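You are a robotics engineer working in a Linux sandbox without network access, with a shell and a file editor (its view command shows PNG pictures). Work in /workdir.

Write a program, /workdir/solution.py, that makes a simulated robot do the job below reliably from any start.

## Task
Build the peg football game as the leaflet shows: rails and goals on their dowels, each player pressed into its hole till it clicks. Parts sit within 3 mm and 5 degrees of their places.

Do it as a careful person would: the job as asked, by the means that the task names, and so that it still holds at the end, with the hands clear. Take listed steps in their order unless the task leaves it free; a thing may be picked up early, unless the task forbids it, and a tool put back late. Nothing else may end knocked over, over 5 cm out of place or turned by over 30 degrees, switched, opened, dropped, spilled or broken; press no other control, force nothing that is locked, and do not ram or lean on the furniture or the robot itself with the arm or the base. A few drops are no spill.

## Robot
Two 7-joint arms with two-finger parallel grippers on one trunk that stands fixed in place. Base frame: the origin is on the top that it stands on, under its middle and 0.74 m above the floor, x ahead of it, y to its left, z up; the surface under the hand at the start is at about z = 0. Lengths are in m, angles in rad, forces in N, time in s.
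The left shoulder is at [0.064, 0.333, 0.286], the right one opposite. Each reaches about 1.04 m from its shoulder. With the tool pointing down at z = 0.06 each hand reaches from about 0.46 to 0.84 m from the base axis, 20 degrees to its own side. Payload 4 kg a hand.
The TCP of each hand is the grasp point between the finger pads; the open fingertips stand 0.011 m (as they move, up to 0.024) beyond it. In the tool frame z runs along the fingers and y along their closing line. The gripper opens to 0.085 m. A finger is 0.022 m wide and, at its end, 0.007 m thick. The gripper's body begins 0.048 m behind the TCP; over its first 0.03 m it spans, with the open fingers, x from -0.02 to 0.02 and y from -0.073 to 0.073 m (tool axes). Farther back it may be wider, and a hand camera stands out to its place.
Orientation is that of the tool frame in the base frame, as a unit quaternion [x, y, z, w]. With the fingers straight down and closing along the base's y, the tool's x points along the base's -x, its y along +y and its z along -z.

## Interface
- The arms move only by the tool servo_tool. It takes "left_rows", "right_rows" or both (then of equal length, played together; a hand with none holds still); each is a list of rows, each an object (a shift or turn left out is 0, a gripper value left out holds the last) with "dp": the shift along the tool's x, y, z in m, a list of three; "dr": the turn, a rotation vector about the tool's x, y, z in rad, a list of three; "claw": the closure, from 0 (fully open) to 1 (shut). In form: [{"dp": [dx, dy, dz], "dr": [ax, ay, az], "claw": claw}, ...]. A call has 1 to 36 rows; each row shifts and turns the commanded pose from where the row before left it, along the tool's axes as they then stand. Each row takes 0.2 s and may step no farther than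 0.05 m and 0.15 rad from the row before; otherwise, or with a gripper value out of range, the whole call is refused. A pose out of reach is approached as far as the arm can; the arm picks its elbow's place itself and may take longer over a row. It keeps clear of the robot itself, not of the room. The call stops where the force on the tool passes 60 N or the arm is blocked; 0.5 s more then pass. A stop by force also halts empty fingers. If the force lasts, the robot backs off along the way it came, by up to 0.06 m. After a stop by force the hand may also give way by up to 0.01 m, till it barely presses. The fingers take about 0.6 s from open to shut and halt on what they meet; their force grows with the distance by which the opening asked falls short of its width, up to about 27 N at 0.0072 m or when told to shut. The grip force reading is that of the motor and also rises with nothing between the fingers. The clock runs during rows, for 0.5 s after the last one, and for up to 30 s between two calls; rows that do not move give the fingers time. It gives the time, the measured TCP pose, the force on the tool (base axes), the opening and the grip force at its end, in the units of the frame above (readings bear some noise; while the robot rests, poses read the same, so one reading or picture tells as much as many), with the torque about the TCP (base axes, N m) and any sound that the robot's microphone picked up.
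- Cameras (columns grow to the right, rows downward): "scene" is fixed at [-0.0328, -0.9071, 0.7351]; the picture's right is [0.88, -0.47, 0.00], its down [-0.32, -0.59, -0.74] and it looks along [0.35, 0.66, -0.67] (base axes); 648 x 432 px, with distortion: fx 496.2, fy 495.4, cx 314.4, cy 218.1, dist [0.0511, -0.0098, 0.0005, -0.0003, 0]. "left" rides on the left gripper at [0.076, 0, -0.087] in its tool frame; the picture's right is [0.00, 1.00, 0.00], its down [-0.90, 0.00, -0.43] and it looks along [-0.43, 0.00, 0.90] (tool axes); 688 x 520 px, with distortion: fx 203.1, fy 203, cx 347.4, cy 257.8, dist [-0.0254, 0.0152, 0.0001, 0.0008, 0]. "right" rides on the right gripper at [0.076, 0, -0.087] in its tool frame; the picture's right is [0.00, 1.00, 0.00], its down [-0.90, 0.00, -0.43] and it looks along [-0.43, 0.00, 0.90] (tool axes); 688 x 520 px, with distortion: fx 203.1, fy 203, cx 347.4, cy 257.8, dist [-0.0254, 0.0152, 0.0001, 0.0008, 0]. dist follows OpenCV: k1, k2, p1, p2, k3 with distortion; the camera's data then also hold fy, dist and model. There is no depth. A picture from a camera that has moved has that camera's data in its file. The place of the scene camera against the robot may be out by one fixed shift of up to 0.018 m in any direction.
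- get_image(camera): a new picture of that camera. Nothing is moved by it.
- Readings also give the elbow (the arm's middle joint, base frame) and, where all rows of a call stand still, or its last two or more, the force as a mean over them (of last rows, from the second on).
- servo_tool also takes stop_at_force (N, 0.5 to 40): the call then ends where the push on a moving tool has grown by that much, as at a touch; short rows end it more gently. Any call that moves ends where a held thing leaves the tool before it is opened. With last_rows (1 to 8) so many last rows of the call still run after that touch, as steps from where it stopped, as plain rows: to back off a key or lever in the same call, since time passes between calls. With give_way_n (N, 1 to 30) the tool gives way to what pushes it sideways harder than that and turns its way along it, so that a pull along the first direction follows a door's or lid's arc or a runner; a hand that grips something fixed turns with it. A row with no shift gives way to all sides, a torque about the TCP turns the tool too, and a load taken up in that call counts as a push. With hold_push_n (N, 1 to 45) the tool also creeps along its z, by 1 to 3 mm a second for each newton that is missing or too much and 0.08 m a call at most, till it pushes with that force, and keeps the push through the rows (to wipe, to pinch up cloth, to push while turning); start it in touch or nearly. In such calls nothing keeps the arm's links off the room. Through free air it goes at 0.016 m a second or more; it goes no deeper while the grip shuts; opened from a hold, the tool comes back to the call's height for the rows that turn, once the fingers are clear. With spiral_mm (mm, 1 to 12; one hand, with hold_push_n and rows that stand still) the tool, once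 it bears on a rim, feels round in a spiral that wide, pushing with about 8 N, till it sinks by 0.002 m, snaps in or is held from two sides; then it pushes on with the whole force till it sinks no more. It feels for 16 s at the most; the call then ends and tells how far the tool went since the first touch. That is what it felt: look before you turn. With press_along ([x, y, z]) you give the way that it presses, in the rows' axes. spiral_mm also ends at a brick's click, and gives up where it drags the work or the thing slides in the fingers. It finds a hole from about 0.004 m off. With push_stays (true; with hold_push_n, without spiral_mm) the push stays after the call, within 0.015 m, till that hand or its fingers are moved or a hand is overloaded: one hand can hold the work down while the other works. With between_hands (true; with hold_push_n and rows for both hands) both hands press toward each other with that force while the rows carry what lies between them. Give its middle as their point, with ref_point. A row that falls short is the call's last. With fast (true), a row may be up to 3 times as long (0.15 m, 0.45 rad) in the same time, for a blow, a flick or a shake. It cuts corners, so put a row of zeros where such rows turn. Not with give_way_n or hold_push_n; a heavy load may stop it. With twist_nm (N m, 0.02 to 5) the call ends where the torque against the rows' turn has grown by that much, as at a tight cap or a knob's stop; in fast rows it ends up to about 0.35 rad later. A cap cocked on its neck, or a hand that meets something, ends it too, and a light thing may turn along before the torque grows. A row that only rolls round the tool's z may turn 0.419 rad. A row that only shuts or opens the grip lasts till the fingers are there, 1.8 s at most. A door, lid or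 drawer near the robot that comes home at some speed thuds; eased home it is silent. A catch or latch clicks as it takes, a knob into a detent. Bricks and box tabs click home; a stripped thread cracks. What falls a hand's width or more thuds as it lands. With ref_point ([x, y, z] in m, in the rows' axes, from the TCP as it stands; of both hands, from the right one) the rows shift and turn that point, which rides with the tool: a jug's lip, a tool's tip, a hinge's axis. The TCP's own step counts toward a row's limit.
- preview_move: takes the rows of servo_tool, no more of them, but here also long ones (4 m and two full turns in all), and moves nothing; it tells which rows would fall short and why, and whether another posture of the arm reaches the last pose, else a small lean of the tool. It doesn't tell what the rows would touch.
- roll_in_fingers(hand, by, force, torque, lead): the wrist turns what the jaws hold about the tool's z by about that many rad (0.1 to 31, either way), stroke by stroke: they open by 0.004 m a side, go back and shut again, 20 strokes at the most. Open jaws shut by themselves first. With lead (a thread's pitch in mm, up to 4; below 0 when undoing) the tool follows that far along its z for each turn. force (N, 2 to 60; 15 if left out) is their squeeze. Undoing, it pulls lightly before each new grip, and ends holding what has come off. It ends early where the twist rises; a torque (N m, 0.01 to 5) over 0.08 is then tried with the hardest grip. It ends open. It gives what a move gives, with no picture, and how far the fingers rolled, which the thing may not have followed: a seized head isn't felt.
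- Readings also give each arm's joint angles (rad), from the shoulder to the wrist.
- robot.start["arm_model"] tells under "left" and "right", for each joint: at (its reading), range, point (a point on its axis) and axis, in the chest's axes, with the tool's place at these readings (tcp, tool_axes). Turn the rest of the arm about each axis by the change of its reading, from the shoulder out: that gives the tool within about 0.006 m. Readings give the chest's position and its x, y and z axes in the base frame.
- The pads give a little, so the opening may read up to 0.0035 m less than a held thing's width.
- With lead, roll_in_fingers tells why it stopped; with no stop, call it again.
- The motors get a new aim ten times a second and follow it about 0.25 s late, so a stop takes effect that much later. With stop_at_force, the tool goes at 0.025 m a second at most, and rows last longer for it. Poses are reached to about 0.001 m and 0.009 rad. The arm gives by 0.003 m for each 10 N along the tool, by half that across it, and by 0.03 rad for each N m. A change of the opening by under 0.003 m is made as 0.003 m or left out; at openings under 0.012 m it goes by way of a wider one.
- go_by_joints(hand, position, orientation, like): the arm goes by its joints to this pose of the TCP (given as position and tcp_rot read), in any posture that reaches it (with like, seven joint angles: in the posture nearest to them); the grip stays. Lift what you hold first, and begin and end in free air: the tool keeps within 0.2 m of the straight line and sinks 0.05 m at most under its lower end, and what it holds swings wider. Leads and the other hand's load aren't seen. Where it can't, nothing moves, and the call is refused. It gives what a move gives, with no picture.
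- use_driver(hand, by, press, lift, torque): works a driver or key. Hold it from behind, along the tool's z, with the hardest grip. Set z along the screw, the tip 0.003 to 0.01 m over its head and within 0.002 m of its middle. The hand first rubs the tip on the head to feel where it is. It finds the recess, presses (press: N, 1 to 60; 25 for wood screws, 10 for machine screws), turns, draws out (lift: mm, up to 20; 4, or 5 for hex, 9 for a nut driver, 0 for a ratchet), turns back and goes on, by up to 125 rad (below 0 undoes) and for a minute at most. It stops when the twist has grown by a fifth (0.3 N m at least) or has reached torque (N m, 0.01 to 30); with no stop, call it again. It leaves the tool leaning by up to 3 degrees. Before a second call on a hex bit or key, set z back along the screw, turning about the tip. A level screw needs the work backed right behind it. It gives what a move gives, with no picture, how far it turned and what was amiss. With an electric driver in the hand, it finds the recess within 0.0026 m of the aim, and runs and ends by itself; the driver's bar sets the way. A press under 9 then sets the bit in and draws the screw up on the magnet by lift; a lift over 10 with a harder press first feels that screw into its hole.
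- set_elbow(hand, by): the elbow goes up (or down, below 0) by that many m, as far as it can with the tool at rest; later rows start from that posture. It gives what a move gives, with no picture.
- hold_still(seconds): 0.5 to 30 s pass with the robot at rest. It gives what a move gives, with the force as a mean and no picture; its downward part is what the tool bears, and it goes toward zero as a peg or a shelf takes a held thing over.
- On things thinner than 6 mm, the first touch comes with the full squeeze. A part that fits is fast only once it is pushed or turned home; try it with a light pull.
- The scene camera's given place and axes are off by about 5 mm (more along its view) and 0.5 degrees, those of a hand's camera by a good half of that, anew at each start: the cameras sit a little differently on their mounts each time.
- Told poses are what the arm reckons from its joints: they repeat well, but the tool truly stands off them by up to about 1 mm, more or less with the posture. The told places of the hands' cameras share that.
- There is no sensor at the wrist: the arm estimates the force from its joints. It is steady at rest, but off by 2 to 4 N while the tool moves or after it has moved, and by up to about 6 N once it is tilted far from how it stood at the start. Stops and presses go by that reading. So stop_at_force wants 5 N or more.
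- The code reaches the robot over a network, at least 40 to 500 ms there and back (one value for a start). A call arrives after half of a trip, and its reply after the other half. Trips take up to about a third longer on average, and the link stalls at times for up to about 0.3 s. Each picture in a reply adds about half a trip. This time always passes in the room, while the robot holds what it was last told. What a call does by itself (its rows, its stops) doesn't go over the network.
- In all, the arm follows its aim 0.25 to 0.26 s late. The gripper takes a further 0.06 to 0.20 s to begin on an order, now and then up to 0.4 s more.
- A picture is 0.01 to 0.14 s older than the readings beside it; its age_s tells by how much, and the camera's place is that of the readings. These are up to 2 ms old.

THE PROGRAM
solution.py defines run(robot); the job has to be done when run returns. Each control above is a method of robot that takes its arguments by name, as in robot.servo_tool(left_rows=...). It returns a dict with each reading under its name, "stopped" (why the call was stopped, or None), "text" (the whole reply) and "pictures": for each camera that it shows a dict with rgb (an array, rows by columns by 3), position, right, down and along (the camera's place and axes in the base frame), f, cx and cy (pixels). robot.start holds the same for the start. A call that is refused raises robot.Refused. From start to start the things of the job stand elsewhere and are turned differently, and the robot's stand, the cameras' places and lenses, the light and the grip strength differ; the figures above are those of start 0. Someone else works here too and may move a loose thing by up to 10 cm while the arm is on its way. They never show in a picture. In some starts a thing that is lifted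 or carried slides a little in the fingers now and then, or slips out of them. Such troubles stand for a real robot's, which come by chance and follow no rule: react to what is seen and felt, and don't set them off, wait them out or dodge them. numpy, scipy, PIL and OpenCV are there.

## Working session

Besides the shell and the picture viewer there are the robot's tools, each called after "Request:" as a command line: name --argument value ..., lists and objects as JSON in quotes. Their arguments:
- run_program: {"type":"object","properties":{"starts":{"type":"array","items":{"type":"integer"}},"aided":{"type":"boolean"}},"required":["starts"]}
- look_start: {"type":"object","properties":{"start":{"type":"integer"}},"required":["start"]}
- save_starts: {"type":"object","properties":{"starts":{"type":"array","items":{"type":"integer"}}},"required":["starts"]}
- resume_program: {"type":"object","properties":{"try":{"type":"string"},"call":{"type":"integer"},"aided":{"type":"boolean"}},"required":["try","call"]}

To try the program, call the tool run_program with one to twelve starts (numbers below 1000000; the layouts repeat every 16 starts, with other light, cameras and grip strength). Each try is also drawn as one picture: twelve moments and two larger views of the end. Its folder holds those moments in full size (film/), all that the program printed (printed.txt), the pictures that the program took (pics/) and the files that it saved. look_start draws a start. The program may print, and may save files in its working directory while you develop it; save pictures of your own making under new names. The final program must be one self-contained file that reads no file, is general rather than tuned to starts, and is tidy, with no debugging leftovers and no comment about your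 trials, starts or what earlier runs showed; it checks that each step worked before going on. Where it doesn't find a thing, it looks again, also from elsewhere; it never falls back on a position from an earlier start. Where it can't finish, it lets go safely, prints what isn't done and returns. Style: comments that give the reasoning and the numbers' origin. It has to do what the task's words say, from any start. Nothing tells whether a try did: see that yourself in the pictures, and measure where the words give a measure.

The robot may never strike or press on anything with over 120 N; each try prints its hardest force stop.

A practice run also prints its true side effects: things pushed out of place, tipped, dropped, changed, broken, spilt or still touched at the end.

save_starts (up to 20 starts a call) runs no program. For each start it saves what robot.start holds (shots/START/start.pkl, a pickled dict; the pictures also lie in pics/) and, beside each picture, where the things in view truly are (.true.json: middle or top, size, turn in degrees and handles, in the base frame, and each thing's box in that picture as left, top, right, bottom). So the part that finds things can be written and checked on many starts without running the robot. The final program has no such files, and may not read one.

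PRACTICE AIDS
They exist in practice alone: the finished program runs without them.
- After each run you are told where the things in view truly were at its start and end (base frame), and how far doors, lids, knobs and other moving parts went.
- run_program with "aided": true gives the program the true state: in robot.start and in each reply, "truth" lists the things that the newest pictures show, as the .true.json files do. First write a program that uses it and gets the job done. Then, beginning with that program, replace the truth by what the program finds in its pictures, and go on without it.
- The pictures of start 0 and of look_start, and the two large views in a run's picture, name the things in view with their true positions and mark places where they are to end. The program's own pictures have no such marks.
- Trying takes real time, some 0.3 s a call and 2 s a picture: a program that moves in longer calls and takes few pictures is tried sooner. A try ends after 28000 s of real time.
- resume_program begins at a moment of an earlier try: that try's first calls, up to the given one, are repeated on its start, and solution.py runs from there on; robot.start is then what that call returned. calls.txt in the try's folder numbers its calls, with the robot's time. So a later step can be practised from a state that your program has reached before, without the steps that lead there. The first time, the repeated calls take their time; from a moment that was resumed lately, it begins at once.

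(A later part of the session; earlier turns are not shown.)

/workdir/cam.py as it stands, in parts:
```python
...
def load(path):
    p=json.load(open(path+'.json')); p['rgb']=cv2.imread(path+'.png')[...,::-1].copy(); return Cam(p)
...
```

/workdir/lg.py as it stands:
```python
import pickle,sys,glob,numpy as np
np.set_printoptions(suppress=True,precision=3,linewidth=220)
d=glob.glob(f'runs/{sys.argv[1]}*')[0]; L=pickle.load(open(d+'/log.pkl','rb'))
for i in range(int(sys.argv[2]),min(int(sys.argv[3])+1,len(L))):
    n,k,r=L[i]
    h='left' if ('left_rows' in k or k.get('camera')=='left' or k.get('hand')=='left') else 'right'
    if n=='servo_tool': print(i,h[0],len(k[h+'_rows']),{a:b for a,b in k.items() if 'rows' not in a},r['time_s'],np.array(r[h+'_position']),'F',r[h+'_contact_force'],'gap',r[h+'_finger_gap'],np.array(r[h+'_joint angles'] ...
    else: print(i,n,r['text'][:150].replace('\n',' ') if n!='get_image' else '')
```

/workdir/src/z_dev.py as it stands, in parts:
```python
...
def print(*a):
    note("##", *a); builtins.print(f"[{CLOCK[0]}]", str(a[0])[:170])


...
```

```bash
cd /workdir && for s in 41 43 45 46 47 48 40; do mkdir -p keep/015_start$s/pics; cp runs/015_start$s/{log.pkl,notes.txt,printed.txt} keep/015_start$s/; ls runs/015_start$s/pics | awk -F_ '$1<700' | xargs -I{} cp runs/015_start$s/pics/{} keep/015_start$s/pics/; done; python3 lg.py 015_start41 144 147; python3 lg.py 015_start41 418 423; python3 lg.py 015_start41 1570 1573; for s in 43 45 48; do echo == $s; grep -B7 -A7 "DROPPED\|the board is not" runs/015_start$s/notes.txt | grep -v "found\|preview" | cut -c1-170 | tail -n +8 | head -50; done
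```

```text
144 get_image 
145 l 11 {} 284.4 [ 0.193 -0.34   0.13 ] F [-2.5, -0.2, -0.6] gap 0.0296 [ 1.293  1.1   -0.304  0.625  0.274  1.438 -0.054]   
146 l 11 {} 287.6 [ 0.323 -0.181  0.178] F [-1.3, -2.1, -1.0] gap 0.0296 [ 0.782  0.82  -0.651  1.194  0.48   1.272  1.443]   
147 l 27 {} 294.1 [0.339 0.522 0.257] F [-0.6, 0.1, -1.3] gap 0.0296 [-0.351  0.129  0.293  1.895 -0.044  1.124  0.061]   
418 l 12 {} 772.8 [0.249 0.507 0.216] F [-2.4, -1.1, -1.0] gap 0.0848 [-0.386 -0.009  0.375  2.192  0.     0.951  0.007]   
419 get_image 
420 preview_move every row is in reach
421 l 28 {} 780.4 [ 0.189 -0.299  0.125] F [-1.2, -0.5, -0.4] gap 0.0304 [ 1.185  1.018 -0.511  0.89   0.443  1.335 -0.408]   
422 l 28 {} 786.9 [0.143 0.562 0.222] F [-0.4, -0.6, -1.5] gap 0.0304 [-0.272 -0.096  0.906  2.22   0.089  0.981  0.248]   
423 l 6 {} 789.8 [0.34  0.522 0.255] F [-1.9, -0.7, -3.0] gap 0.0304 [-0.044  0.141  0.639  1.909 -0.091  1.117  0.115]   
1570 preview_move every row is in reach
1571 r 2 {} 3103.7 [ 0.24  -0.451  0.179] F [0.0, -1.8, -2.7] gap 0.0853 [-0.375 -0.03   0.22   2.367  0.007  0.803 -0.098]   
1572 r 2 {} 3105.2 [ 0.251 -0.503  0.205] F [0.7, 0.1, -2.3] gap 0.0853 [-0.45   0.012  0.305  2.218 -0.014  0.911  0.017]   
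1573 preview_move every row is in reach
== 43
[450 640s p94] confirm [ 0.63 -0.01 -0.  ] 1.0 71
[453 644s p95] both [-0.25 -0.3  -0.06] 0.99 1.0 [296.47 391.43   4.68] [-0.52 -0.11  0.  ]
[455 646s p95] gripped 14.1 [-1.3  0.4 -1. ] [70.15  0.49  3.3 ]
[458 649s p96] ## the end rail at (158, 0) mm on the board: the end rail slipped out of the fingers
[458 649s p96] DROPPED end rail [232.2 391.2 126.8]
[465 655s p98] plan the end rail at (158, 0) mm on the board left 2.28 [293.96 394.94   4.49] grip [-63.43   0.    29.26] 0.028 22.0 headings [ -3. -88.]
[467 666s p99] confirm [ 0.23 -0.34  0.  ] 1.0 108
[469 668s p100] confirm [-0.55  0.12  0.  ] 1.0 72
[472 672s p101] both [ 0.09 -0.01 -0.07] 1.0 1.0 [294.24 394.71   4.77] [0.07 0.   0.  ]
[474 675s p101] gripped 14.1 [-1.2 -1.1  0.8] [69.21 -0.15  2.74]
[477 677s p102] in hand [ 0.01 -0.15 -0.3 ] [0.   0.12 0.04] 0.95 55 14.1 
== 45
[418 550s p93] ## the goal at (137.5, 0) mm on the board: the board is not where it was
[421 556s p94] in hand [-0.26 -0.22  0.02] [-0.03 -0.59 -0.05] 0.96 56 63.9 
[428 566s p95] plan the goal at (137.5, 0) mm on the board right 4.62 [ 435.82 -500.09    5.1 ] grip [-1.46  0.   34.02] 0.08 20.0 headings [  1. -92.]
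[430 571s p96] confirm [ 0.05 -1.24  0.  ] 0.98 118
[432 572s p97] confirm [-0.16  0.34 -0.  ] 0.88 131
[434 576s p98] both [-0.05 -0.13 -0.01] 0.85 0.71 [ 435.74 -501.28    5.11] [-0.08  0.17 -0.  ]
[435 578s p98] gripped 63.9 [ 0.8 -0.6 -1.7] [-10.36  -0.54  33.03]
[438 583s p99] in hand [ 0.56  0.13 -0.06] [-0.03 -0.6  -0.06] 0.83 58 63.9 
[438 583s p99] ## the goal at (137.5, 0) mm on the board: the board is not where it was
[441 588s p100] in hand [-1.31 -0.24  0.04] [-0.01  0.81  0.01] 0.96 56 63.9 
[448 599s p101] plan the goal at (137.5, 0) mm on the board right 5.51 [ 435.67 -501.11    5.11] grip [-0.95  0.   33.56] 0.08 15.0 headings [-179.   88.]
[450 606s p102] confirm [ 1.84 -2.54 -0.  ] 0.87 139
[452 607s p103] confirm [-0.89  0.21 -0.  ] 0.96 136
[454 610s p104] both [0.06 0.09 0.17] 0.89 0.97 [ 437.37 -503.34    4.56] [-0.11  0.04  0.  ]
[455 612s p104] gripped 63.9 [ 0.   0.1 -0.5] [ 8.54  0.57 33.88]
[459 622s p105] in hand [ 1.3   0.39 -1.8 ] [ 0.05 -1.59 -0.01] 0.97 102 63.9 
--
[506 683s p112] plan the end rail at (158, 0) mm on the board right 1.15 [329.23  85.32   4.3 ] grip [62.   0.  26.8] 0.028 0.0 headings [-0. -2.]
[508 685s p113] confirm [ 0.56 -0.43  0.  ] 1.0 116
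[510 687s p114] confirm [-0.25  0.09  0.  ] 1.0 69
[512 689s p115] both [-0.04  0.12  0.07] 0.99 1.0 [329.69  85.04   4.68] [-0.07  0.33 -0.  ]
[513 691s p115] gripped 14.1 [-1.1  0.9  0.5] [-62.63  -0.72  26.69]
[514 692s p115] stopped stopped in row 4 (right hand): the held thing left the tool; the commanded pose is now the measured one None
[514 692s p115] ## the end rail at (158, 0) mm on the board: the right hand was stopped: stopped in row 4 (right hand): the held thing left the tool; the commanded pose i
[514 692s p115] DROPPED end rail [392.1  85.1  47.4]
[521 698s p117] plan the end rail at (158, 0) mm on the board right 1.15 [330.68  87.69   4.78] grip [62.   0.  26.8] 0.028 0.0 headings [ 1. -2.]
[523 708s p118] confirm [ 0.14  0.22 -0.  ] 1.0 114
[525 710s p119] confirm [-0.43 -0.23  0.  ] 1.0 69
[528 713s p120] both [-0.1   0.22  0.21] 0.98 0.98 [330.55  88.04   5.34] [-0.21  0.26 -0.  ]
[529 714s p120] gripped 14.1 [ 1.1  1.1 -0.9] [-62.4   -0.2   26.84]
[531 717s p120] stopped stopped in row 2 (right hand): the held thing left the tool; the commanded pose is now the measured one None
[531 717s p120] ## the end rail at (158, 0) mm on the board: the right hand was stopped: stopped in row 2 (right hand): the held thing left the tool; the commanded pose i
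[531 717s p120] DROPPED end rail [394.1  89.2 125.4]
[538 722s p122] plan the end rail at (158, 0) mm on the board right 1.18 [333.64  89.04   4.4 ] grip [62.   0.  26.8] 0.028 0.0 headings [ 1. -2.]
[540 733s p123] confirm [ 0.5   0.19 -0.  ] 1.0 114
[542 735s p124] confirm [-0.62  0.15  0.  ] 1.0 69
[544 737s p125] both [-0.06 -0.01  0.24] 0.97 0.98 [333.81  89.29   5.17] [-0.2   0.11 -0.  ]
[545 738s p125] gripped 14.1 [-0.8  0.2  0.9] [-62.06  -0.07  27.21]
[548 742s p126] in hand [-0.02 -0.01 -0.48] [-0.   -0.03 -0.01] 0.97 39 14.1 
== 48
[473 692s p104] DROPPED side rail [329.4 133.  124.2]
[480 698s p106] plan the side rail at (0, -103) mm on the board right 0.14 [329.29 132.24   4.91] grip [ 0.   0.  26.8] 0.028 0.0 headings [-1. 98.]
[482 708s p107] confirm [-0.7  -0.32 -0.  ] 1.0 106
[484 709s p108] confirm [0.66 0.35 0.  ] 1.0 86
[486 712s p109] both [-0.01 -0.09 -0.04] 0.99 0.99 [329.15 132.02   5.15] [-0.01  0.09 -0.  ]
[487 714s p109] gripped 14.0 [-1.6 -2.1 -0.4] [ 0.18 -0.05 27.35]
[490 716s p110] in hand [-0.01  0.27 -0.54] [-0.   -0.36 -0.08] 0.9 58 14.0 
```

```bash
cd /workdir && python3 - <<'E'
import pickle,glob,numpy as np,re,collections
L=pickle.load(open('runs/015_start41/log.pkl','rb'))
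for i in (145,421,1571):
    print(i,[l[:400] for l in L[i][2]['text'].split('\n') if not re.match(r'(left_|right_|chest|time_s)',l)], [k for k in L[i][2] if not k.startswith(('left','right'))])
L=pickle.load(open('keep/011_start18/log.pkl','rb'))
for i in range(450,470):
    n,k,r=L[i]
    if n=='servo_tool': print(i,list(k)[0],len(list(k.values())[0]),r['right_position'],r['left_position'],[l[:300] for l in r['text'].split('\n') if not re.match(r'(left_|right_|chest|time_s|truth)',l)][:2])
E
python3 lg.py 015_start41 1560 1571 | cut -c1-150
```

```text
145 ["left hand out of reach, approached as far as the arm can: row 11 (row 11: the arm would meet the robot's body; short by 0.017 m and 0.122 rad)", "left joints allow a turn about the tool's z of: [1.047, -3.142]"] ['stopped', 'text', 'time_s', 'chest position', 'chest axes', 'truth', 'pictures']
421 ["left hand out of reach, approached as far as the arm can: row 27 (row 27: the arm would meet the robot's body; short by 0.015 m and 0.035 rad)", "left joints allow a turn about the tool's z of: [0.873, -2.967]"] ['stopped', 'text', 'time_s', 'chest position', 'chest axes', 'truth', 'pictures']
1571 ["right joints allow a turn about the tool's z of: [2.967, -3.142]"] ['stopped', 'text', 'time_s', 'chest position', 'chest axes', 'truth', 'pictures']
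452 left_rows 11 [0.3403, -0.5229, 0.2561] [0.3392, 0.5211, 0.2546] ["left joints allow a turn about the tool's z of: [2.967, -4.363]"]
454 right_rows 16 [0.3041, 0.0786, 0.1253] [0.3391, 0.5211, 0.2546] ["right joints allow a turn about the tool's z of: [2.967, -5.061]"]
456 right_rows 3 [0.3789, 0.0777, 0.0556] [0.3391, 0.5211, 0.2546] ["right joints allow a turn about the tool's z of: [2.967, -4.887]"]
458 right_rows 6 [0.3782, 0.0781, 0.0295] [0.3391, 0.5211, 0.2546] ["right joints allow a turn about the tool's z of: [2.967, -4.887]"]
460 right_rows 1 [0.3783, 0.0781, 0.0298] [0.3391, 0.5211, 0.2546] ["right joints allow a turn about the tool's z of: [2.967, -4.887]"]
461 right_rows 4 [0.3782, 0.078, 0.0458] [0.3391, 0.5211, 0.2546] ["right joints allow a turn about the tool's z of: [2.967, -4.887]"]
462 right_rows 13 [0.3673, -0.3529, 0.1249] [0.3391, 0.5211, 0.2547] ["right joints allow a turn about the tool's z of: [4.712, -4.538]"]
464 right_rows 3 [0.3681, -0.3518, 0.0691] [0.3391, 0.5211, 0.2546] ["right joints allow a turn about the tool's z of: [4.363, -4.189]"]
466 right_rows 1 [0.3683, -0.352, 0.0673] [0.3391, 0.5212, 0.2546] ["right joints allow a turn about the tool's z of: [4.363, -4.189]"]
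467 right_rows 1 [0.3684, -0.3521, 0.0632] [0.339, 0.5212, 0.2546] ["right joints allow a turn about the tool's z of: [4.363, -4.189]"]
468 right_rows 4 [0.3668, -0.3524, 0.188] [0.3391, 0.5211, 0.2546] ["right joints allow a turn about the tool's z of: [3.316, -3.142]"]
1560 preview_move every row is in reach
1561 r 13 {} 3083.4 [ 0.239 -0.453  0.179] F [0.1, -2.1, -1.3] gap 0.0853 [-0.497 -0.026  0.112  2.363  0.002  0.803 -1.127]   
1562 get_image 
1563 preview_move every row is in reach
1564 r 26 {} 3091.6 [ 0.24  -0.453  0.179] F [0.9, 0.5, -1.7] gap 0.0853 [-0.382 -0.028  0.225  2.363  0.002  0.806  2.361]   
1565 get_image 
1566 r 11 {} 3096.8 [ 0.248 -0.148  0.206] F [-1.5, -1.0, -3.1] gap 0.0853 [ 0.318  0.044 -0.461  2.183  0.026  0.918 -0.037]   
1567 get_image 
1568 r 12 {} 3101.1 [ 0.25  -0.503  0.205] F [0.2, 0.8, -2.7] gap 0.0853 [-0.452  0.012  0.302  2.215 -0.012  0.918  0.023]   
1569 get_image 
1570 preview_move every row is in reach
1571 r 2 {} 3103.7 [ 0.24  -0.451  0.179] F [0.0, -1.8, -2.7] gap 0.0853 [-0.375 -0.03   0.22   2.367  0.007  0.803 -0.098]   Traceback (most recent call last):
  File "<stdin>", line 7, in <module>
IndexError: list index out of range
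```

```bash
cd /workdir && ls && wc -l src/* && cat build.py && cat ed.py && cat src/a_head.py src/b_view.py
```

```text
ba1.py
ba2.py
ba3.py
base.py
build.py
cam.py
col.py
ed.py
ev.py
exp.py
g1.py
keep
kin.py
lg.py
log.py
pics
pl.py
pm.py
rp.py
runs
shots
slip.py
solution.py
src
src_v2
st.py
start0
t1.py
t2.py
t3.py
t4.py
t5.py
t6.py
t7.py
t_find.py
t_kin.py
t_plan.py
tr.py
truth.py
v
x1.py
x2.py
  140 src/a_head.py
  204 src/b_view.py
  130 src/c_shapes.py
  152 src/d_find.py
  209 src/e_arm.py
   88 src/f_plan.py
  121 src/g_scene.py
  488 src/h_job.py
   41 src/z_dev.py
 1573 total
import glob,sys
final='final' in sys.argv
out=''
for f in sorted(glob.glob('src/*.py')):
    if final and 'z_dev' in f: continue
    for l in open(f):
        if final and l.rstrip().endswith('#DEV'): continue
        out+=l
open('solution.py','w').write(out); compile(out,'solution.py','exec'); print(len(out.splitlines()),'lines')
def sub(f,a,b):
    f='src/'+f; s=open(f).read(); assert s.count(a)==1,(f,s.count(a),a); open(f,'w').write(s.replace(a,b))
def cut(f,a,z,b):
    """replace from the start of a up to (not including) z; z None: to the end"""
    f='src/'+f; s=open(f).read(); assert s.count(a)==1,(f,s.count(a),a); i=s.index(a); j=len(s) if z is None else s.index(z,i+1); open(f,'w').write(s[:i]+b+s[j:])
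"""Builds the peg football game: red players, blue players, goals, end rails, side rails.

Every part goes through the same cycle: find it with a hand camera, pick the hand and grip that
reach both the part and its place, measure part and board in one picture just over the place,
feel it in, press it home and look whether it sits. Lengths are in m, angles in rad, forces in N.
"""
import itertools

import cv2
import numpy as np
from scipy.optimize import least_squares
from scipy.spatial.transform import Rotation

MM = 0.001
UP = np.array([0.0, 0.0, 1.0])
DOWN = np.diag([1.0, -1.0, -1.0, 1.0])             # turns a frame so that its z points down

# ------------------------------------------------------------------------------------------------
# The game. Sizes are measured on close pictures of the parts. The board's frame lies in the middle
# of its top, x toward the blue end.
# ------------------------------------------------------------------------------------------------
BOARD_HALF = np.array([165, 110]) * MM
BOARD_TOP = 22 * MM                                # over the table
TRAY_FLOOR = 4 * MM
RACK_TOP = 15 * MM                                 # the block in which the players stand
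PITCH_HALF = np.array([147.6, 92.7]) * MM          # middles of the white lines
BOX_FRONT, BOX_HALF, CIRCLE = 88 * MM, 49.2 * MM, 27.3 * MM
ENGAGE = 10 * MM                                   # length of a player's peg and of a dowel

# The leaflet's steps 2 to 6 in their order, places as in its view from above: part, x and y in mm,
# turn. A goal's own x points to its net, which faces away from the pitch.
STEPS = [
    ("red player", [(-105, 0, 0), (-65, 55, 0), (-45, 0, 0), (-65, -55, 0), (20, -55, 0), (65, 55, 0)]),
    ("blue player", [(105, 0, 0), (65, -55, 0), (45, 0, 0), (20, 55, 0), (-20, 55, 0), (-20, -55, 0)]),
    ("goal", [(-137.5, 0, np.pi), (137.5, 0, 0)]),
    ("end rail", [(-158, 0, np.pi / 2), (158, 0, np.pi / 2)]),
    ("side rail", [(0, -103, 0), (0, 103, 0)]),
]

# ------------------------------------------------------------------------------------------------
# The hand (from the robot's data sheet; the fingertips' reach from touching the board)
# ------------------------------------------------------------------------------------------------
FULL_GAP = 85.2 * MM
FINGER_HALF = 11 * MM


def tip_reach(gap):
    """How far the fingertips stand beyond the TCP: the linkage draws them back as they open."""
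    return np.interp(gap / MM, [0, 15, 32, 50, 65, 76, 85], [22.8, 22.8, 22.0, 20.1, 17.1, 14.0, 10.0]) * MM


def hand_boxes(gap):
    """The hand as boxes (low and high corner, tool axes): the body, the camera, and each finger's
    pad, backing and linkage. The fingers' sizes are read off their outline in the hand's picture."""
    g, tip = gap / 2, tip_reach(gap)
    boxes = [((-0.022, -0.075, -0.08), (0.022, 0.075, -0.046))]
    for inner, outer, half, back, front in ((-0.0004, 0.009, 0.0118, -0.02, tip + 0.0007),
                                            (0.003, 0.017, 0.012, -0.02, tip - 0.01),
                                            (-0.002, 0.045, 0.02, -0.05, tip - 0.036)):
        boxes += [((-half, g + inner, back), (half, g + outer, front)),
                  ((-half, -g - outer, back), (half, -g - inner, front))]
    return np.array(boxes)


class Trouble(Exception):
    """A step did not work out; the caller looks again and starts it anew."""


# ------------------------------------------------------------------------------------------------
# Poses are 4 x 4 matrices
# ------------------------------------------------------------------------------------------------
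def pose(p=(0, 0, 0), turn=(0, 0, 0)):
    T = np.eye(4)
    T[:3, :3] = Rotation.from_rotvec(turn).as_matrix()
    T[:3, 3] = p
    return T


def flat(x, y, z, yaw=0.0):
    return pose((x, y, z), (0, 0, yaw))


def hand_at(p, heading, lean=0.0):
    """The tool at p, pointing down, its camera toward `heading`; `lean` lowers the camera's side."""
    return flat(*p, heading) @ pose(turn=(0, lean, 0)) @ DOWN


def about(point, move):
    """A move whose turn is about a point."""
    return pose(point) @ move @ pose(-np.asarray(point))


def inv(T):
    return np.linalg.inv(T)


def apply(T, points):
    return np.asarray(points) @ T[:3, :3].T + T[:3, 3]


def shifted(T, by):
    return pose(by) @ T


def turn_of(T):
    return Rotation.from_matrix(T[:3, :3]).as_rotvec()


def yaw_of(T):
    return np.arctan2(T[1, 0] - T[0, 1], T[0, 0] + T[1, 1])


def tilt_of(T):
    return np.arccos(np.clip(T[2, 2], -1, 1))


def wrap(angle):
    return (angle + np.pi) % (2 * np.pi) - np.pi


def norm(v):
    return np.linalg.norm(v, axis=-1)


def dot(a, b):
    return (a * b).sum(-1)


def unit(v):
    return v / np.maximum(norm(v), 1e-12)[..., None]


def ramp(v, lo, hi):
    return np.clip((v - lo) / (hi - lo), 0, 1)


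def steps(low, high, step):
    return np.arange(low, high + step / 2, step)


# ------------------------------------------------------------------------------------------------
# Pictures
# ------------------------------------------------------------------------------------------------
def behind_boxes(eye, points, boxes):
    """Which points are hidden from the eye by one of the boxes (each a low and a high corner)."""
    step = eye - points
    step = np.where(np.abs(step) < 1e-9, 1e-9, step)
    hidden = np.zeros(points.shape[:-1], bool)
    for lo, hi in boxes:
        a, b = (np.asarray(lo) - points) / step, (np.asarray(hi) - points) / step
        hidden |= np.maximum(np.minimum(a, b).max(-1), 0) < np.minimum(np.maximum(a, b).min(-1), 1)
    return hidden


class View:
    """A picture with its camera. `mount` corrects the told camera pose; `tool` and `gap` tell where
    the fingers hide the scene."""

    def __init__(self, picture, mount=np.eye(4), tool=None, gap=FULL_GAP):
        self.rgb = np.asarray(picture["rgb"], np.float32)
        u, _, vt = np.linalg.svd(np.array([picture["right"], picture["down"], picture["along"]]).T)
        self.told = pose(picture["position"])
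        self.told[:3, :3] = u @ vt
        self.T = self.told @ mount
        self.focal = np.array([picture["f"], picture.get("fy", picture["f"])])
        self.centre = np.array([picture["cx"], picture["cy"]])
        self.dist = np.array(picture.get("dist", np.zeros(5)), float)
        self.tool, self.gap = tool, gap
        self.maps = {}

    @property
    def eye(self):
        return self.T[:3, 3]

    def project(self, points, camera=None):
        T = self.T if camera is None else camera
        q = (points - T[:3, 3]) @ T[:3, :3]
        depth = np.maximum(q[..., 2], 1e-3)
        x, y = np.clip(q[..., 0] / depth, -3, 3), np.clip(q[..., 1] / depth, -3, 3)
        r = x * x + y * y
        k1, k2, p1, p2, k3 = self.dist
        g = 1 + r * (k1 + r * (k2 + r * k3))
        bent = np.stack([x * g + 2 * p1 * x * y + p2 * (r + 2 * x * x),
                         y * g + p1 * (r + 2 * y * y) + 2 * p2 * x * y], -1)
        return bent * self.focal + self.centre

    def on_level(self, uv, z):
        """Where the ray of a pixel meets the level z."""
        bent = ((np.asarray(uv, float) - self.centre) / self.focal).reshape(1, 1, 2)
        ray = self.T[:3, :3] @ np.append(cv2.undistortPoints(bent, np.eye(3), self.dist).ravel(), 1)
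        return self.eye + ray * (z - self.eye[2]) / min(ray[2], -1e-3)

    def sees(self, points):
        uv = self.project(points)
        seen = np.all((uv > 4) & (uv < np.array(self.rgb.shape[1::-1]) - 5), -1)
        seen &= (points - self.eye) @ self.T[:3, 2] > 0.02
        if self.tool is None:
            return seen
        to_tool = inv(self.tool)
        return seen & ~behind_boxes(apply(to_tool, self.eye), apply(to_tool, points), hand_boxes(self.gap))

    def sample(self, image, uv, how=cv2.INTER_LINEAR):
        grid = uv.reshape(-1, uv.shape[-2], 2).astype(np.float32)
        values = cv2.remap(image, grid[..., 0], grid[..., 1], how, borderMode=cv2.BORDER_REPLICATE)
        return values.reshape(uv.shape[:-1] + image.shape[2:])

    def across(self, points, along):
        """Pixels of points on a contour, and the contour's normals in the picture."""
        uv = self.project(points)
        t = unit(self.project(points + 1e-4 * along) - uv)
        return uv, np.stack([-t[..., 1], t[..., 0]], -1)

    def colour(self, name):
        """How well each pixel fits a colour, 0 to 1. Log ratios of the channels hardly change with
        light and shade. The limits lie between the materials' (log R/G, log B/G): red (1.0, -0.2),
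        blue (-0.3, 0.5), green (-0.6, -0.6), white (0, 0), wood (0.2, -0.25), orange (0.5, -0.7),
        teal (-0.4, 0)."""
        if name not in self.maps:
            soft = cv2.GaussianBlur(self.rgb, (0, 0), 0.7)
            log = np.log(soft + 8)
            r, b = log[..., 0] - log[..., 1], log[..., 2] - log[..., 1]
            if name == "red":
                fits = ramp(r + b, 0.15, 0.45) * ramp(r, 0.35, 0.55)
            elif name == "blue":
                fits = ramp(b, 0.12, 0.3) * ramp(b - r, 0.15, 0.35)
            elif name == "green":
                fits = ramp(-r, 0.15, 0.35) * ramp(-b, 0.2, 0.4)
            elif name == "white":
                fits = ramp(np.hypot(r, b + 0.03), 0.3, 0.17) * ramp(soft[..., 1], 60, 100)
            else:
                fits = ramp(r, 0.0, 0.12) * ramp(r - b, 1.1, 0.85) * ramp(r + b, 0.5, 0.3)
            self.maps[name] = fits.astype(np.float32)
        return self.maps[name]

    def plan(self, middle, half, cell, z):
        """A square grid on the level z: its points, their pixels, and which of them are in sight."""
        s = np.arange(-half, half + cell / 2, cell)
        x, y = np.meshgrid(middle[0] + s, middle[1] + s)
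        points = np.stack([x, y, np.full_like(x, z)], -1)
        return points, self.project(points), self.sees(points)


def peak_offsets(strength, s):
    """Place and height of each row's highest point, refined by a parabola; and whether it is a top."""
    i = strength[:, 1:-1].argmax(1) + 1
    a, b, c = (strength[np.arange(len(i)), i + k] for k in (-1, 0, 1))
    offset = s[i] + (s[1] - s[0]) * 0.5 * (a - c) / np.minimum(a - 2 * b + c, -1e-6)
    return offset, b, (b >= a) & (b >= c)


def find_edges(view, points, along, reach):
    """The strongest colour step within `reach` pixels across each contour point."""
    uv, n = view.across(points, along)
    s = np.arange(-reach - 0.75, reach + 0.8, 0.25)
    line = uv[:, None] + s[:, None] * n[:, None]
    side = np.stack([-n[:, 1], n[:, 0]], -1)[:, None]
    profile = sum(view.sample(view.rgb, line + k * side, cv2.INTER_CUBIC) for k in (-0.8, 0, 0.8)) / 3
    profile = cv2.GaussianBlur(profile, (7, 1), 1.5)
    offset, height, top = peak_offsets(norm(profile[:, 4:] - profile[:, :-4]), s[2:-2])
    return top & (height > 5), uv + offset[:, None] * n, n


def find_lines(view, points, along, reach):
    """The middle of the white line within `reach` m across each point. White is the only colour of
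    the pitch that is bright in its darkest channel; the lines are 2 mm wide."""
    if "darkest" not in view.maps:
        view.maps["darkest"] = view.rgb.min(2)
    side, flank, cell = np.cross(UP, along), 15, 0.2 * MM
    count = int(reach / cell) + flank
    s = np.arange(-count, count + 1) * cell
    uv = view.project(points[:, None] + s[:, None] * side[:, None])
    profile = cv2.GaussianBlur(view.sample(view.maps["darkest"], uv, cv2.INTER_CUBIC), (13, 1), 3)
    ridge = profile[:, flank:-flank] - np.maximum(profile[:, :-2 * flank], profile[:, 2 * flank:])
    rows, i = np.arange(len(points)), ridge.argmax(1)
    height = ridge[rows, i]
    near = i[:, None] + flank + np.arange(-10, 11)
    crest = profile[rows[:, None], near]
    crest = np.maximum(crest - crest.max(1, keepdims=True) + 0.6 * height[:, None], 1e-9)
    offset = (s[near] * crest).sum(1) / crest.sum(1)
    uv, n = view.across(points + offset[:, None] * side, along)
    return (height > 14) & (i > 0) & (i < ridge.shape[1] - 1), uv, n


class Fit:
    """A fitted pose, how many contour points are in sight, and the share of them that bear it out."""

    def __init__(self, T, count, share):
        self.T, self.count, self.share = T, count, share


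def fit(views, shape, start, spread, reaches=None):
    """Fits a shape's contour to the pictures. `spread` is how far each of the three shifts and three
    turns (in the shape's own axes) is trusted to lie from `start`; 0 holds it fixed."""
    spread = np.maximum(np.asarray(spread, float), 1e-7)
    x, agreed = np.zeros(6), np.zeros(0, bool)
    for reach in reaches or shape.reaches:
        T = start @ pose(x[:3], x[3:])
        found = []
        for view in views:
            points, along = shape.contour(apply(inv(T), view.eye))
            seen = view.sees(apply(T, points))
            if seen.any():
                found.append((view, points[seen]) + shape.measure(view, apply(T, points[seen]),
                                                                  along[seen] @ T[:3, :3].T, reach))
        if not found:
            return Fit(start, 0, 0.0)

        def misses(x):
            T = start @ pose(x[:3], x[3:])
            return np.concatenate([((view.project(apply(T, points)) - uv) * n).sum(1)
                                   for view, points, _, uv, n in found])

        good = np.concatenate([f[2] for f in found])
        for scale in (2.0, 1.0, 0.5, 0.5):
            # Cauchy weights shut out shadows and foreign edges. Neighbouring points err alike, so
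            # each counts as if it were 1.5 px uncertain.
            r = misses(x)
            J = np.array([(misses(x + d) - r) / 1e-6 for d in np.eye(6) * 1e-6]).T
            w = good / (1 + (r / scale) ** 2) / 1.5 ** 2
            x -= np.linalg.solve(J.T @ (J * w[:, None]) + np.diag(spread ** -2), J.T @ (w * r) + x / spread ** 2)
        agreed = good & (np.abs(misses(x)) < 0.9)
    return Fit(start @ pose(x[:3], x[3:]), len(agreed), agreed.mean())


def edge_scores(view, shape, poses):
    """For poses near each other, how much of the shape's contour lies on colour steps, 0 to 1."""
    middle = poses[len(poses) // 2]
    points, along = shape.contour(apply(inv(middle), view.eye))
    seen = view.sees(apply(middle, points))
    if seen.sum() < 12:
        return np.zeros(len(poses))
    turns = poses[:, :3, :3].transpose(0, 2, 1)
    uv, n = view.across(points[seen] @ turns + poses[:, None, :3, 3], along[seen] @ turns)
    a, b = view.sample(view.rgb, uv + n), view.sample(view.rgb, uv - n)
    return np.sqrt(ramp(norm(a - b) / (norm(a + b) / 2 + 40), 0.02, 0.4)).mean(1)


def seek(views, shape, poses, spread, tries=4):
    """The best of the fits that start from the most promising of many poses. A fit alone may lock
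    on to the wrong one of two parallel edges."""
    poses = np.array(poses)
    scores = sum(edge_scores(view, shape, poses) for view in views)
    fits = [fit(views, shape, poses[i], spread, (2.0, 1.5)) for i in np.argsort(-scores)[:tries]]
    return max(fits, key=lambda f: f.share)
```

```bash
cd /workdir && cat src/c_shapes.py src/d_find.py
```

```text
# ------------------------------------------------------------------------------------------------
# Shapes: contour points and their directions, as seen from an eye in the shape's own frame
# ------------------------------------------------------------------------------------------------
def segment(a, b, spacing):
    """Points along a straight edge; they keep off its ends, where other edges meet it."""
    a, b = np.array(a, float), np.array(b, float)
    n = max(2, int(norm(b - a) / spacing))
    return a + (b - a) * ((np.arange(n) + 1.0) / (n + 1))[:, None], np.tile(unit(b - a), (n, 1))


def arc(middle, radius, angles, e1=(1, 0, 0), e2=(0, 1, 0)):
    c, s = np.cos(angles)[:, None], np.sin(angles)[:, None]
    return np.asarray(middle) + radius * (c * e1 + s * e2), c * e2 - s * e1


def joined(pieces):
    return np.vstack([p[0] for p in pieces]), np.vstack([p[1] for p in pieces])


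class Pitch:
    """The board's white lines."""
    reaches = (7 * MM, 3 * MM, 2 * MM)
    measure = staticmethod(find_lines)

    def __init__(self):
        (X, Y), pieces = PITCH_HALF, []
        for s in (-1, 1):
            for (x0, y0), (x1, y1) in (((-X, s * Y), (0, s * Y)), ((X, s * Y), (0, s * Y)),
                                       ((s * X, -Y), (s * X, Y)), ((0, s * CIRCLE), (0, s * Y)),
                                       ((s * BOX_FRONT, -BOX_HALF), (s * BOX_FRONT, BOX_HALF)),
                                       ((s * BOX_FRONT, BOX_HALF), (s * X, BOX_HALF)),
                                       ((s * BOX_FRONT, -BOX_HALF), (s * X, -BOX_HALF))):
                pieces.append(segment((x0, y0, 0), (x1, y1, 0), 5 * MM))
        pieces.append(segment((0, -CIRCLE, 0), (0, CIRCLE, 0), 5 * MM))
        pieces.append(arc((0, 0, 0), CIRCLE, np.radians(np.r_[-75:76:10, 105:256:10])))
        self.points, self.along = joined(pieces)

    def contour(self, eye):
        return self.points, self.along


class Player:
    """A turned figure. Its frame lies in the face that sits on the board; the peg is below.

    Every part has `joints` (the points that meet the board first), `tops` (where to press it),
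    `turns` (that leave it the same) and `balls` (x, y, z, radius; they stand for it as an obstacle).
    """
    sort = "player"
    reaches = (3.5, 2.5, 1.5)
    measure = staticmethod(find_edges)
    radius, shorts, shoulder, head, head_radius = np.array([7.5, 8, 20.7, 27.3, 5.6]) * MM
    height = head + head_radius

    def __init__(self, colour):
        self.name, self.colour = colour + " player", colour
        self.joints = np.array([[0, 0, -ENGAGE]])
        self.tops = np.array([[0, 0, self.height]])
        self.turns = np.radians(np.arange(0, 360, 15))
        self.balls = np.array([[0, 0, z, 7.5] for z in (7, 16, 25.4)]) * MM

    def contour(self, eye):
        if np.hypot(eye[0], eye[1]) < 0.2 * eye[2]:
            return arc((0, 0, self.shoulder), self.radius, np.radians(np.arange(0, 360, 10)))
        facing = np.arctan2(eye[1], eye[0])
        front = facing + np.radians(np.arange(-60, 61, 12))
        pieces = [arc((0, 0, z), self.radius, front) for z in (0, self.shorts, self.shoulder)]
        for x, y, _ in arc((0, 0, 0), self.radius, facing + np.array([-1.5, 1.5]))[0]:
            pieces.append(segment((x, y, 0), (x, y, self.shoulder), 2.2 * MM))
        sight = unit(eye - self.head * UP)
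        side = unit(np.cross(sight, UP + 1e-6))
        pieces.append(arc(self.head * UP, self.head_radius, np.radians(np.arange(0, 181, 12)),
                          side, np.cross(side, sight)))
        return joined(pieces)


class Blocks:
    """A part made of boxes, with two upright holes for dowels. Its frame lies in its underside."""
    reaches = (4, 2.5, 1.5)
    measure = staticmethod(find_edges)
    hole_radius = 3.35 * MM

    def __init__(self, boxes, holes, spacing):
        self.boxes = np.array(boxes, float) * MM
        self.holes = np.array(holes, float) * MM
        self.joints = self.holes * (1, 1, 0)
        self.size = self.boxes[0, 1] - self.boxes[0, 0]
        self.height = self.size[2]
        self.balls = np.array([(x, y, hi[2] - 4 * MM, 4 * MM) for lo, hi in self.boxes
                               for x in np.linspace(lo[0] + 4 * MM, hi[0] - 4 * MM, int((hi - lo)[0] / 0.012) + 1)
                               for y in np.linspace(lo[1] + 4 * MM, hi[1] - 4 * MM, int((hi - lo)[1] / 0.012) + 1)])
        pieces = [arc(h, self.hole_radius, np.radians(np.arange(0, 360, 30))) for h in self.holes]
        for box in self.boxes:
            for axis in range(3):
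                for i, j in ((0, 0), (0, 1), (1, 0), (1, 1)):
                    ends = box.copy()
                    ends[:, (axis + 1) % 3], ends[:, (axis + 2) % 3] = box[i, (axis + 1) % 3], box[j, (axis + 2) % 3]
                    # Edges on the underside drown in the contact shadow.
                    if ends[1, 2] > 0:
                        pieces.append(segment(*ends, min(spacing, norm(ends[1] - ends[0]) / 5)))
        self.points, self.along = joined(pieces)

    def contour(self, eye):
        seen = ~behind_boxes(eye, self.points, self.boxes + np.array([[0.3], [-0.3]]) * MM)
        return self.points[seen], self.along[seen]


class Goal(Blocks):
    name, sort, colour, turns = "goal", "goal", "white", [0]

    def __init__(self):
        super().__init__([((-11, -32, 0), (11, 32, 40)), ((-8, 31, 0), (8, 46, 8)), ((-8, -46, 0), (8, -31, 8))],
                         [(0, -39, 8), (0, 39, 8)], 3 * MM)
        self.tops = self.height * UP[None]


class Rail(Blocks):
    sort, colour, turns = "rail", "wood", [0, np.pi]

    def __init__(self, name, end, hole):
        super().__init__([((-end, -7, 0), (end, 7, 20))], [(-hole, 0, 20), (hole, 0, 20)], 6 * MM)
        self.name, self.tops = name, self.holes


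PITCH = Pitch()
SHAPES = {shape.name: shape for shape in (Player("red"), Player("blue"), Goal(),
                                          Rail("end rail", 110, 75), Rail("side rail", 150.5, 110))}


# ------------------------------------------------------------------------------------------------
# Finding things anywhere in a picture
# ------------------------------------------------------------------------------------------------
def fit_board(view, guess):
    """The board's pose near a guess, or None. Lines of both directions have to agree, as a board
    that slid along its lines would still fit those."""
    found = fit([view], PITCH, guess, (0.01, 0.01, 0.003, 0, 0, 0.05))
    points, along = apply(found.T, PITCH.points), PITCH.along @ found.T[:3, :3].T
    good, uv, n = find_lines(view, points, along, 2 * MM)
    seen = view.sees(points)
    good &= seen & (np.abs(((view.project(points) - uv) * n).sum(1)) < 0.9)
    for axis in (0, 1):
        these = np.abs(PITCH.along[:, axis]) > 0.7
        if (good & these).sum() < max(14, 0.3 * (seen & these).sum()):
            return None
    return found.T


def find_board(view, level):
    """Slides a pattern of the green pitch and its red and blue boxes over a plan of the picture."""
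    cell = 4 * MM
    count, _, stats, middles = cv2.connectedComponentsWithStats((view.colour("green") > 0.5).astype(np.uint8))
    for i in 1 + np.argsort(-stats[1:, cv2.CC_STAT_AREA])[:3]:
        points, uv, seen = view.plan(view.on_level(middles[i], level), 0.4, cell, level)
        plan = np.dstack([view.sample(view.colour(c), uv) * seen for c in ("green", "red", "blue")])
        x, y = np.meshgrid(np.arange(-54, 55) * cell, np.arange(-54, 55) * cell)
        best = []
        for yaw in np.radians(np.arange(0, 360, 3)):
            u, v = x * np.cos(yaw) + y * np.sin(yaw), y * np.cos(yaw) - x * np.sin(yaw)
            box = (np.abs(u) > BOX_FRONT) & (np.abs(u) < PITCH_HALF[0]) & (np.abs(v) < BOX_HALF)
            green = (np.abs(u) < BOARD_HALF[0]) & (np.abs(v) < BOARD_HALF[1]) & ~box
            pattern = np.dstack([2.0 * green - 1, 2.0 * (box & (u < 0)), 2.0 * (box & (u > 0))])
            _, score, _, (c, r) = cv2.minMaxLoc(cv2.matchTemplate(plan, pattern.astype(np.float32), cv2.TM_CCORR))
            best.append((score, yaw, r + 54, c + 54))
        for _, yaw, r, c in sorted(best, reverse=True)[:3]:
            board = fit_board(view, flat(*points[r, c], yaw))
            if board is not None:
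                return fit_board(view, board)
    return None


def find_strips(view, middle, half, z, size, colour, most=6):
    """Poses of level rectangles of this size and colour at height z: all four sides have to show
    as steps in a plan of the picture. The long side is the pose's x."""
    cell = 2 * MM
    points, uv, seen = view.plan(middle, half + size[0] / 2, cell, z)
    picture = np.log(view.sample(view.rgb, uv) + 25)
    layers = np.dstack([picture, view.sample(view.colour(colour), uv) * seen]).astype(np.float32)
    n = len(layers)
    length, width = (int(round(s / cell)) for s in size)
    hits = []
    for yaw in np.arange(0, np.pi, min(0.1, 2.5 * cell / size[0])):
        M = cv2.getRotationMatrix2D(((n - 1) / 2, (n - 1) / 2), np.degrees(yaw), 1)
        turned = cv2.warpAffine(layers, M, (n, n))
        score = cv2.blur(turned[..., 3], (length, max(1, width - 2))) ** 2
        for axis, span, apart in ((0, (length, 1), width), (1, (1, width - 2), length)):
            step = np.roll(turned[..., :3], 1, axis) - np.roll(turned[..., :3], -1, axis)
            step = cv2.blur(ramp(np.sqrt(cv2.transform(step * step, np.ones((1, 3)))), 0.05, 0.45), span)
            score *= np.sqrt(np.maximum(np.roll(step, apart // 2, axis) * np.roll(step, apart // 2 - apart, axis), 0))
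        rows, cols = np.nonzero((score == cv2.dilate(score, np.ones((7, 15)))) & (score > 0.08))
        back = cv2.invertAffineTransform(M)
        hits += [(score[r, c], points[0, 0, :2] + cell * (back @ (c, r, 1)), yaw) for r, c in zip(rows, cols)]
    kept = []
    for _, p, yaw in sorted(hits, key=lambda hit: -hit[0]):
        if len(kept) < most and all(norm(p - T[:2, 3]) > 5 * MM for T in kept):
            kept.append(flat(*p, z, yaw))
    return kept


def has_holes(view, shape, T):
    """Whether the holes in sight are darker than the face around them."""
    ratios = []
    for hole in shape.holes:
        points = apply(T, np.vstack([hole, arc(hole, 5.3 * MM, np.arange(8) * np.pi / 4)[0]]))
        if view.sees(points)[0]:
            brightness = view.sample(view.rgb, view.project(points)).sum(-1)
            ratios.append(brightness[0] / (np.median(brightness[1:]) + 1))
    return bool(ratios) and max(ratios) < 0.75


def facing(view, T):
    """A goal's pose with its x toward the net, or None if neither broad side is in sight. The back
    is one white face, with steps under 0.1 in log colour; on the open side the posts stand out
    against the inside by 0.35 and more."""
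    eye = apply(inv(T), view.eye)
    side = np.sign(eye[0])
    points = apply(T, np.array([[(11 * side, y, z) for z in range(8, 33, 3)] for y in (-30.3, -24, 30.3, 24)]) * MM)
    if abs(eye[0]) - 11 * MM < 0.2 * norm(eye) or not view.sees(points).all():
        return None
    colours = np.log(view.sample(view.rgb, view.project(points)) + 8)
    plain = np.median(norm(colours[::2] - colours[1::2]), axis=1).min() < 0.2
    note("facing", np.median(norm(colours[::2] - colours[1::2]), axis=1), side, round(norm(eye), 2)) if 0.1 < np.median(norm(colours[::2] - colours[1::2]), axis=1).min() < 0.35 else None  #DEV
    return T if plain == (side > 0) else T @ flat(0, 0, 0, np.pi)


def seek_near(view, shape, T):
    """A standing part within 8 mm of a pose."""
    round_ = shape.sort == "player"
    turns = [0] if round_ else steps(-2, 2, 1) * 2 * MM / norm(shape.joints[0])
    poses = [T @ flat(x, y, 0, turn) for turn in turns for x in steps(-8, 8, 1) * MM for y in steps(-8, 8, 1) * MM]
    return seek([view], shape, poses, (2 * MM, 2 * MM, 0, 0, 0, 0 if round_ else 0.02))


def find_players(view, shape):
    """Players of a team that stand in the rack. A shirt covers 90 to 900 mm2, by the view's slant."""
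    count, _, stats, middles = cv2.connectedComponentsWithStats((view.colour(shape.colour) > 0.5).astype(np.uint8))
    for i in range(1, count):
        p = view.on_level(middles[i], RACK_TOP + shape.shoulder)
        area = stats[i, cv2.CC_STAT_AREA] * ((p - view.eye) @ view.T[:3, 2] / view.focal[0]) ** 2
        if 90 * MM ** 2 < area < 900 * MM ** 2 and norm(p - view.eye) < 0.5:
            yield seek_near(view, shape, flat(p[0], p[1], RACK_TOP))


def find_blocks(view, shape):
    """Goals or rails that stand upright on a tray or the table."""
    goal = shape.sort == "goal"
    size = shape.size[1::-1] if goal else shape.size[:2]
    for top in find_strips(view, view.eye, 0.8 * view.eye[2], TRAY_FLOOR + shape.height, size, shape.colour):
        best = fit([view], shape, top @ flat(0, 0, -shape.height, np.pi / 2 * goal), (0.004, 0.004, 0.002, 0, 0, 0.05))
        if goal or has_holes(view, shape, best.T):
            yield best


def sightings(view, shape):
    """What looks like an upright part of a kind, within 40 degrees of straight below the camera."""
    if shape not in view.maps:
        fits = (find_players if shape.sort == "player" else find_blocks)(view, shape)
        view.maps[shape] = [best.T for best in fits if best.share > 0.6 and best.count > 35
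                            and norm((best.T[:3, 3] - view.eye)[:2]) < 0.8 * view.eye[2]]
    return view.maps[shape]


def borne_out(views, shape, T):
    """Whether two pictures show a part at a pose. A print on the leaflet fits in one at most, and
    an end rail is told from a side rail by both of its holes."""
    good = [view for view in views for best in [fit([view], shape, T, np.zeros(6), (1.5,))]
            if best.share > 0.55 and best.count > 30]
    if shape.sort == "rail" and good:
        both_in_sight = np.any([view.sees(apply(T, shape.holes)) for view in good], 0).all()
        good = [view for view in good if both_in_sight and has_holes(view, shape, T)]
    return len(good) >= 2


def find_standing(views, shape):
    """Poses of the upright parts of a kind."""
    spread = (0.003, 0.003, 0.002, 0, 0, 0 if shape.sort == "player" else 0.03)
    fits = [fit(views, shape, T, spread) for view in views for T in sightings(view, shape)]
    kept = []
    for best in sorted(fits, key=lambda f: -f.share):
        if all(norm(best.T[:2, 3] - T[:2, 3]) > 13 * MM for T in kept) and borne_out(views, shape, best.T):
            kept.append(best.T)
    return kept
```

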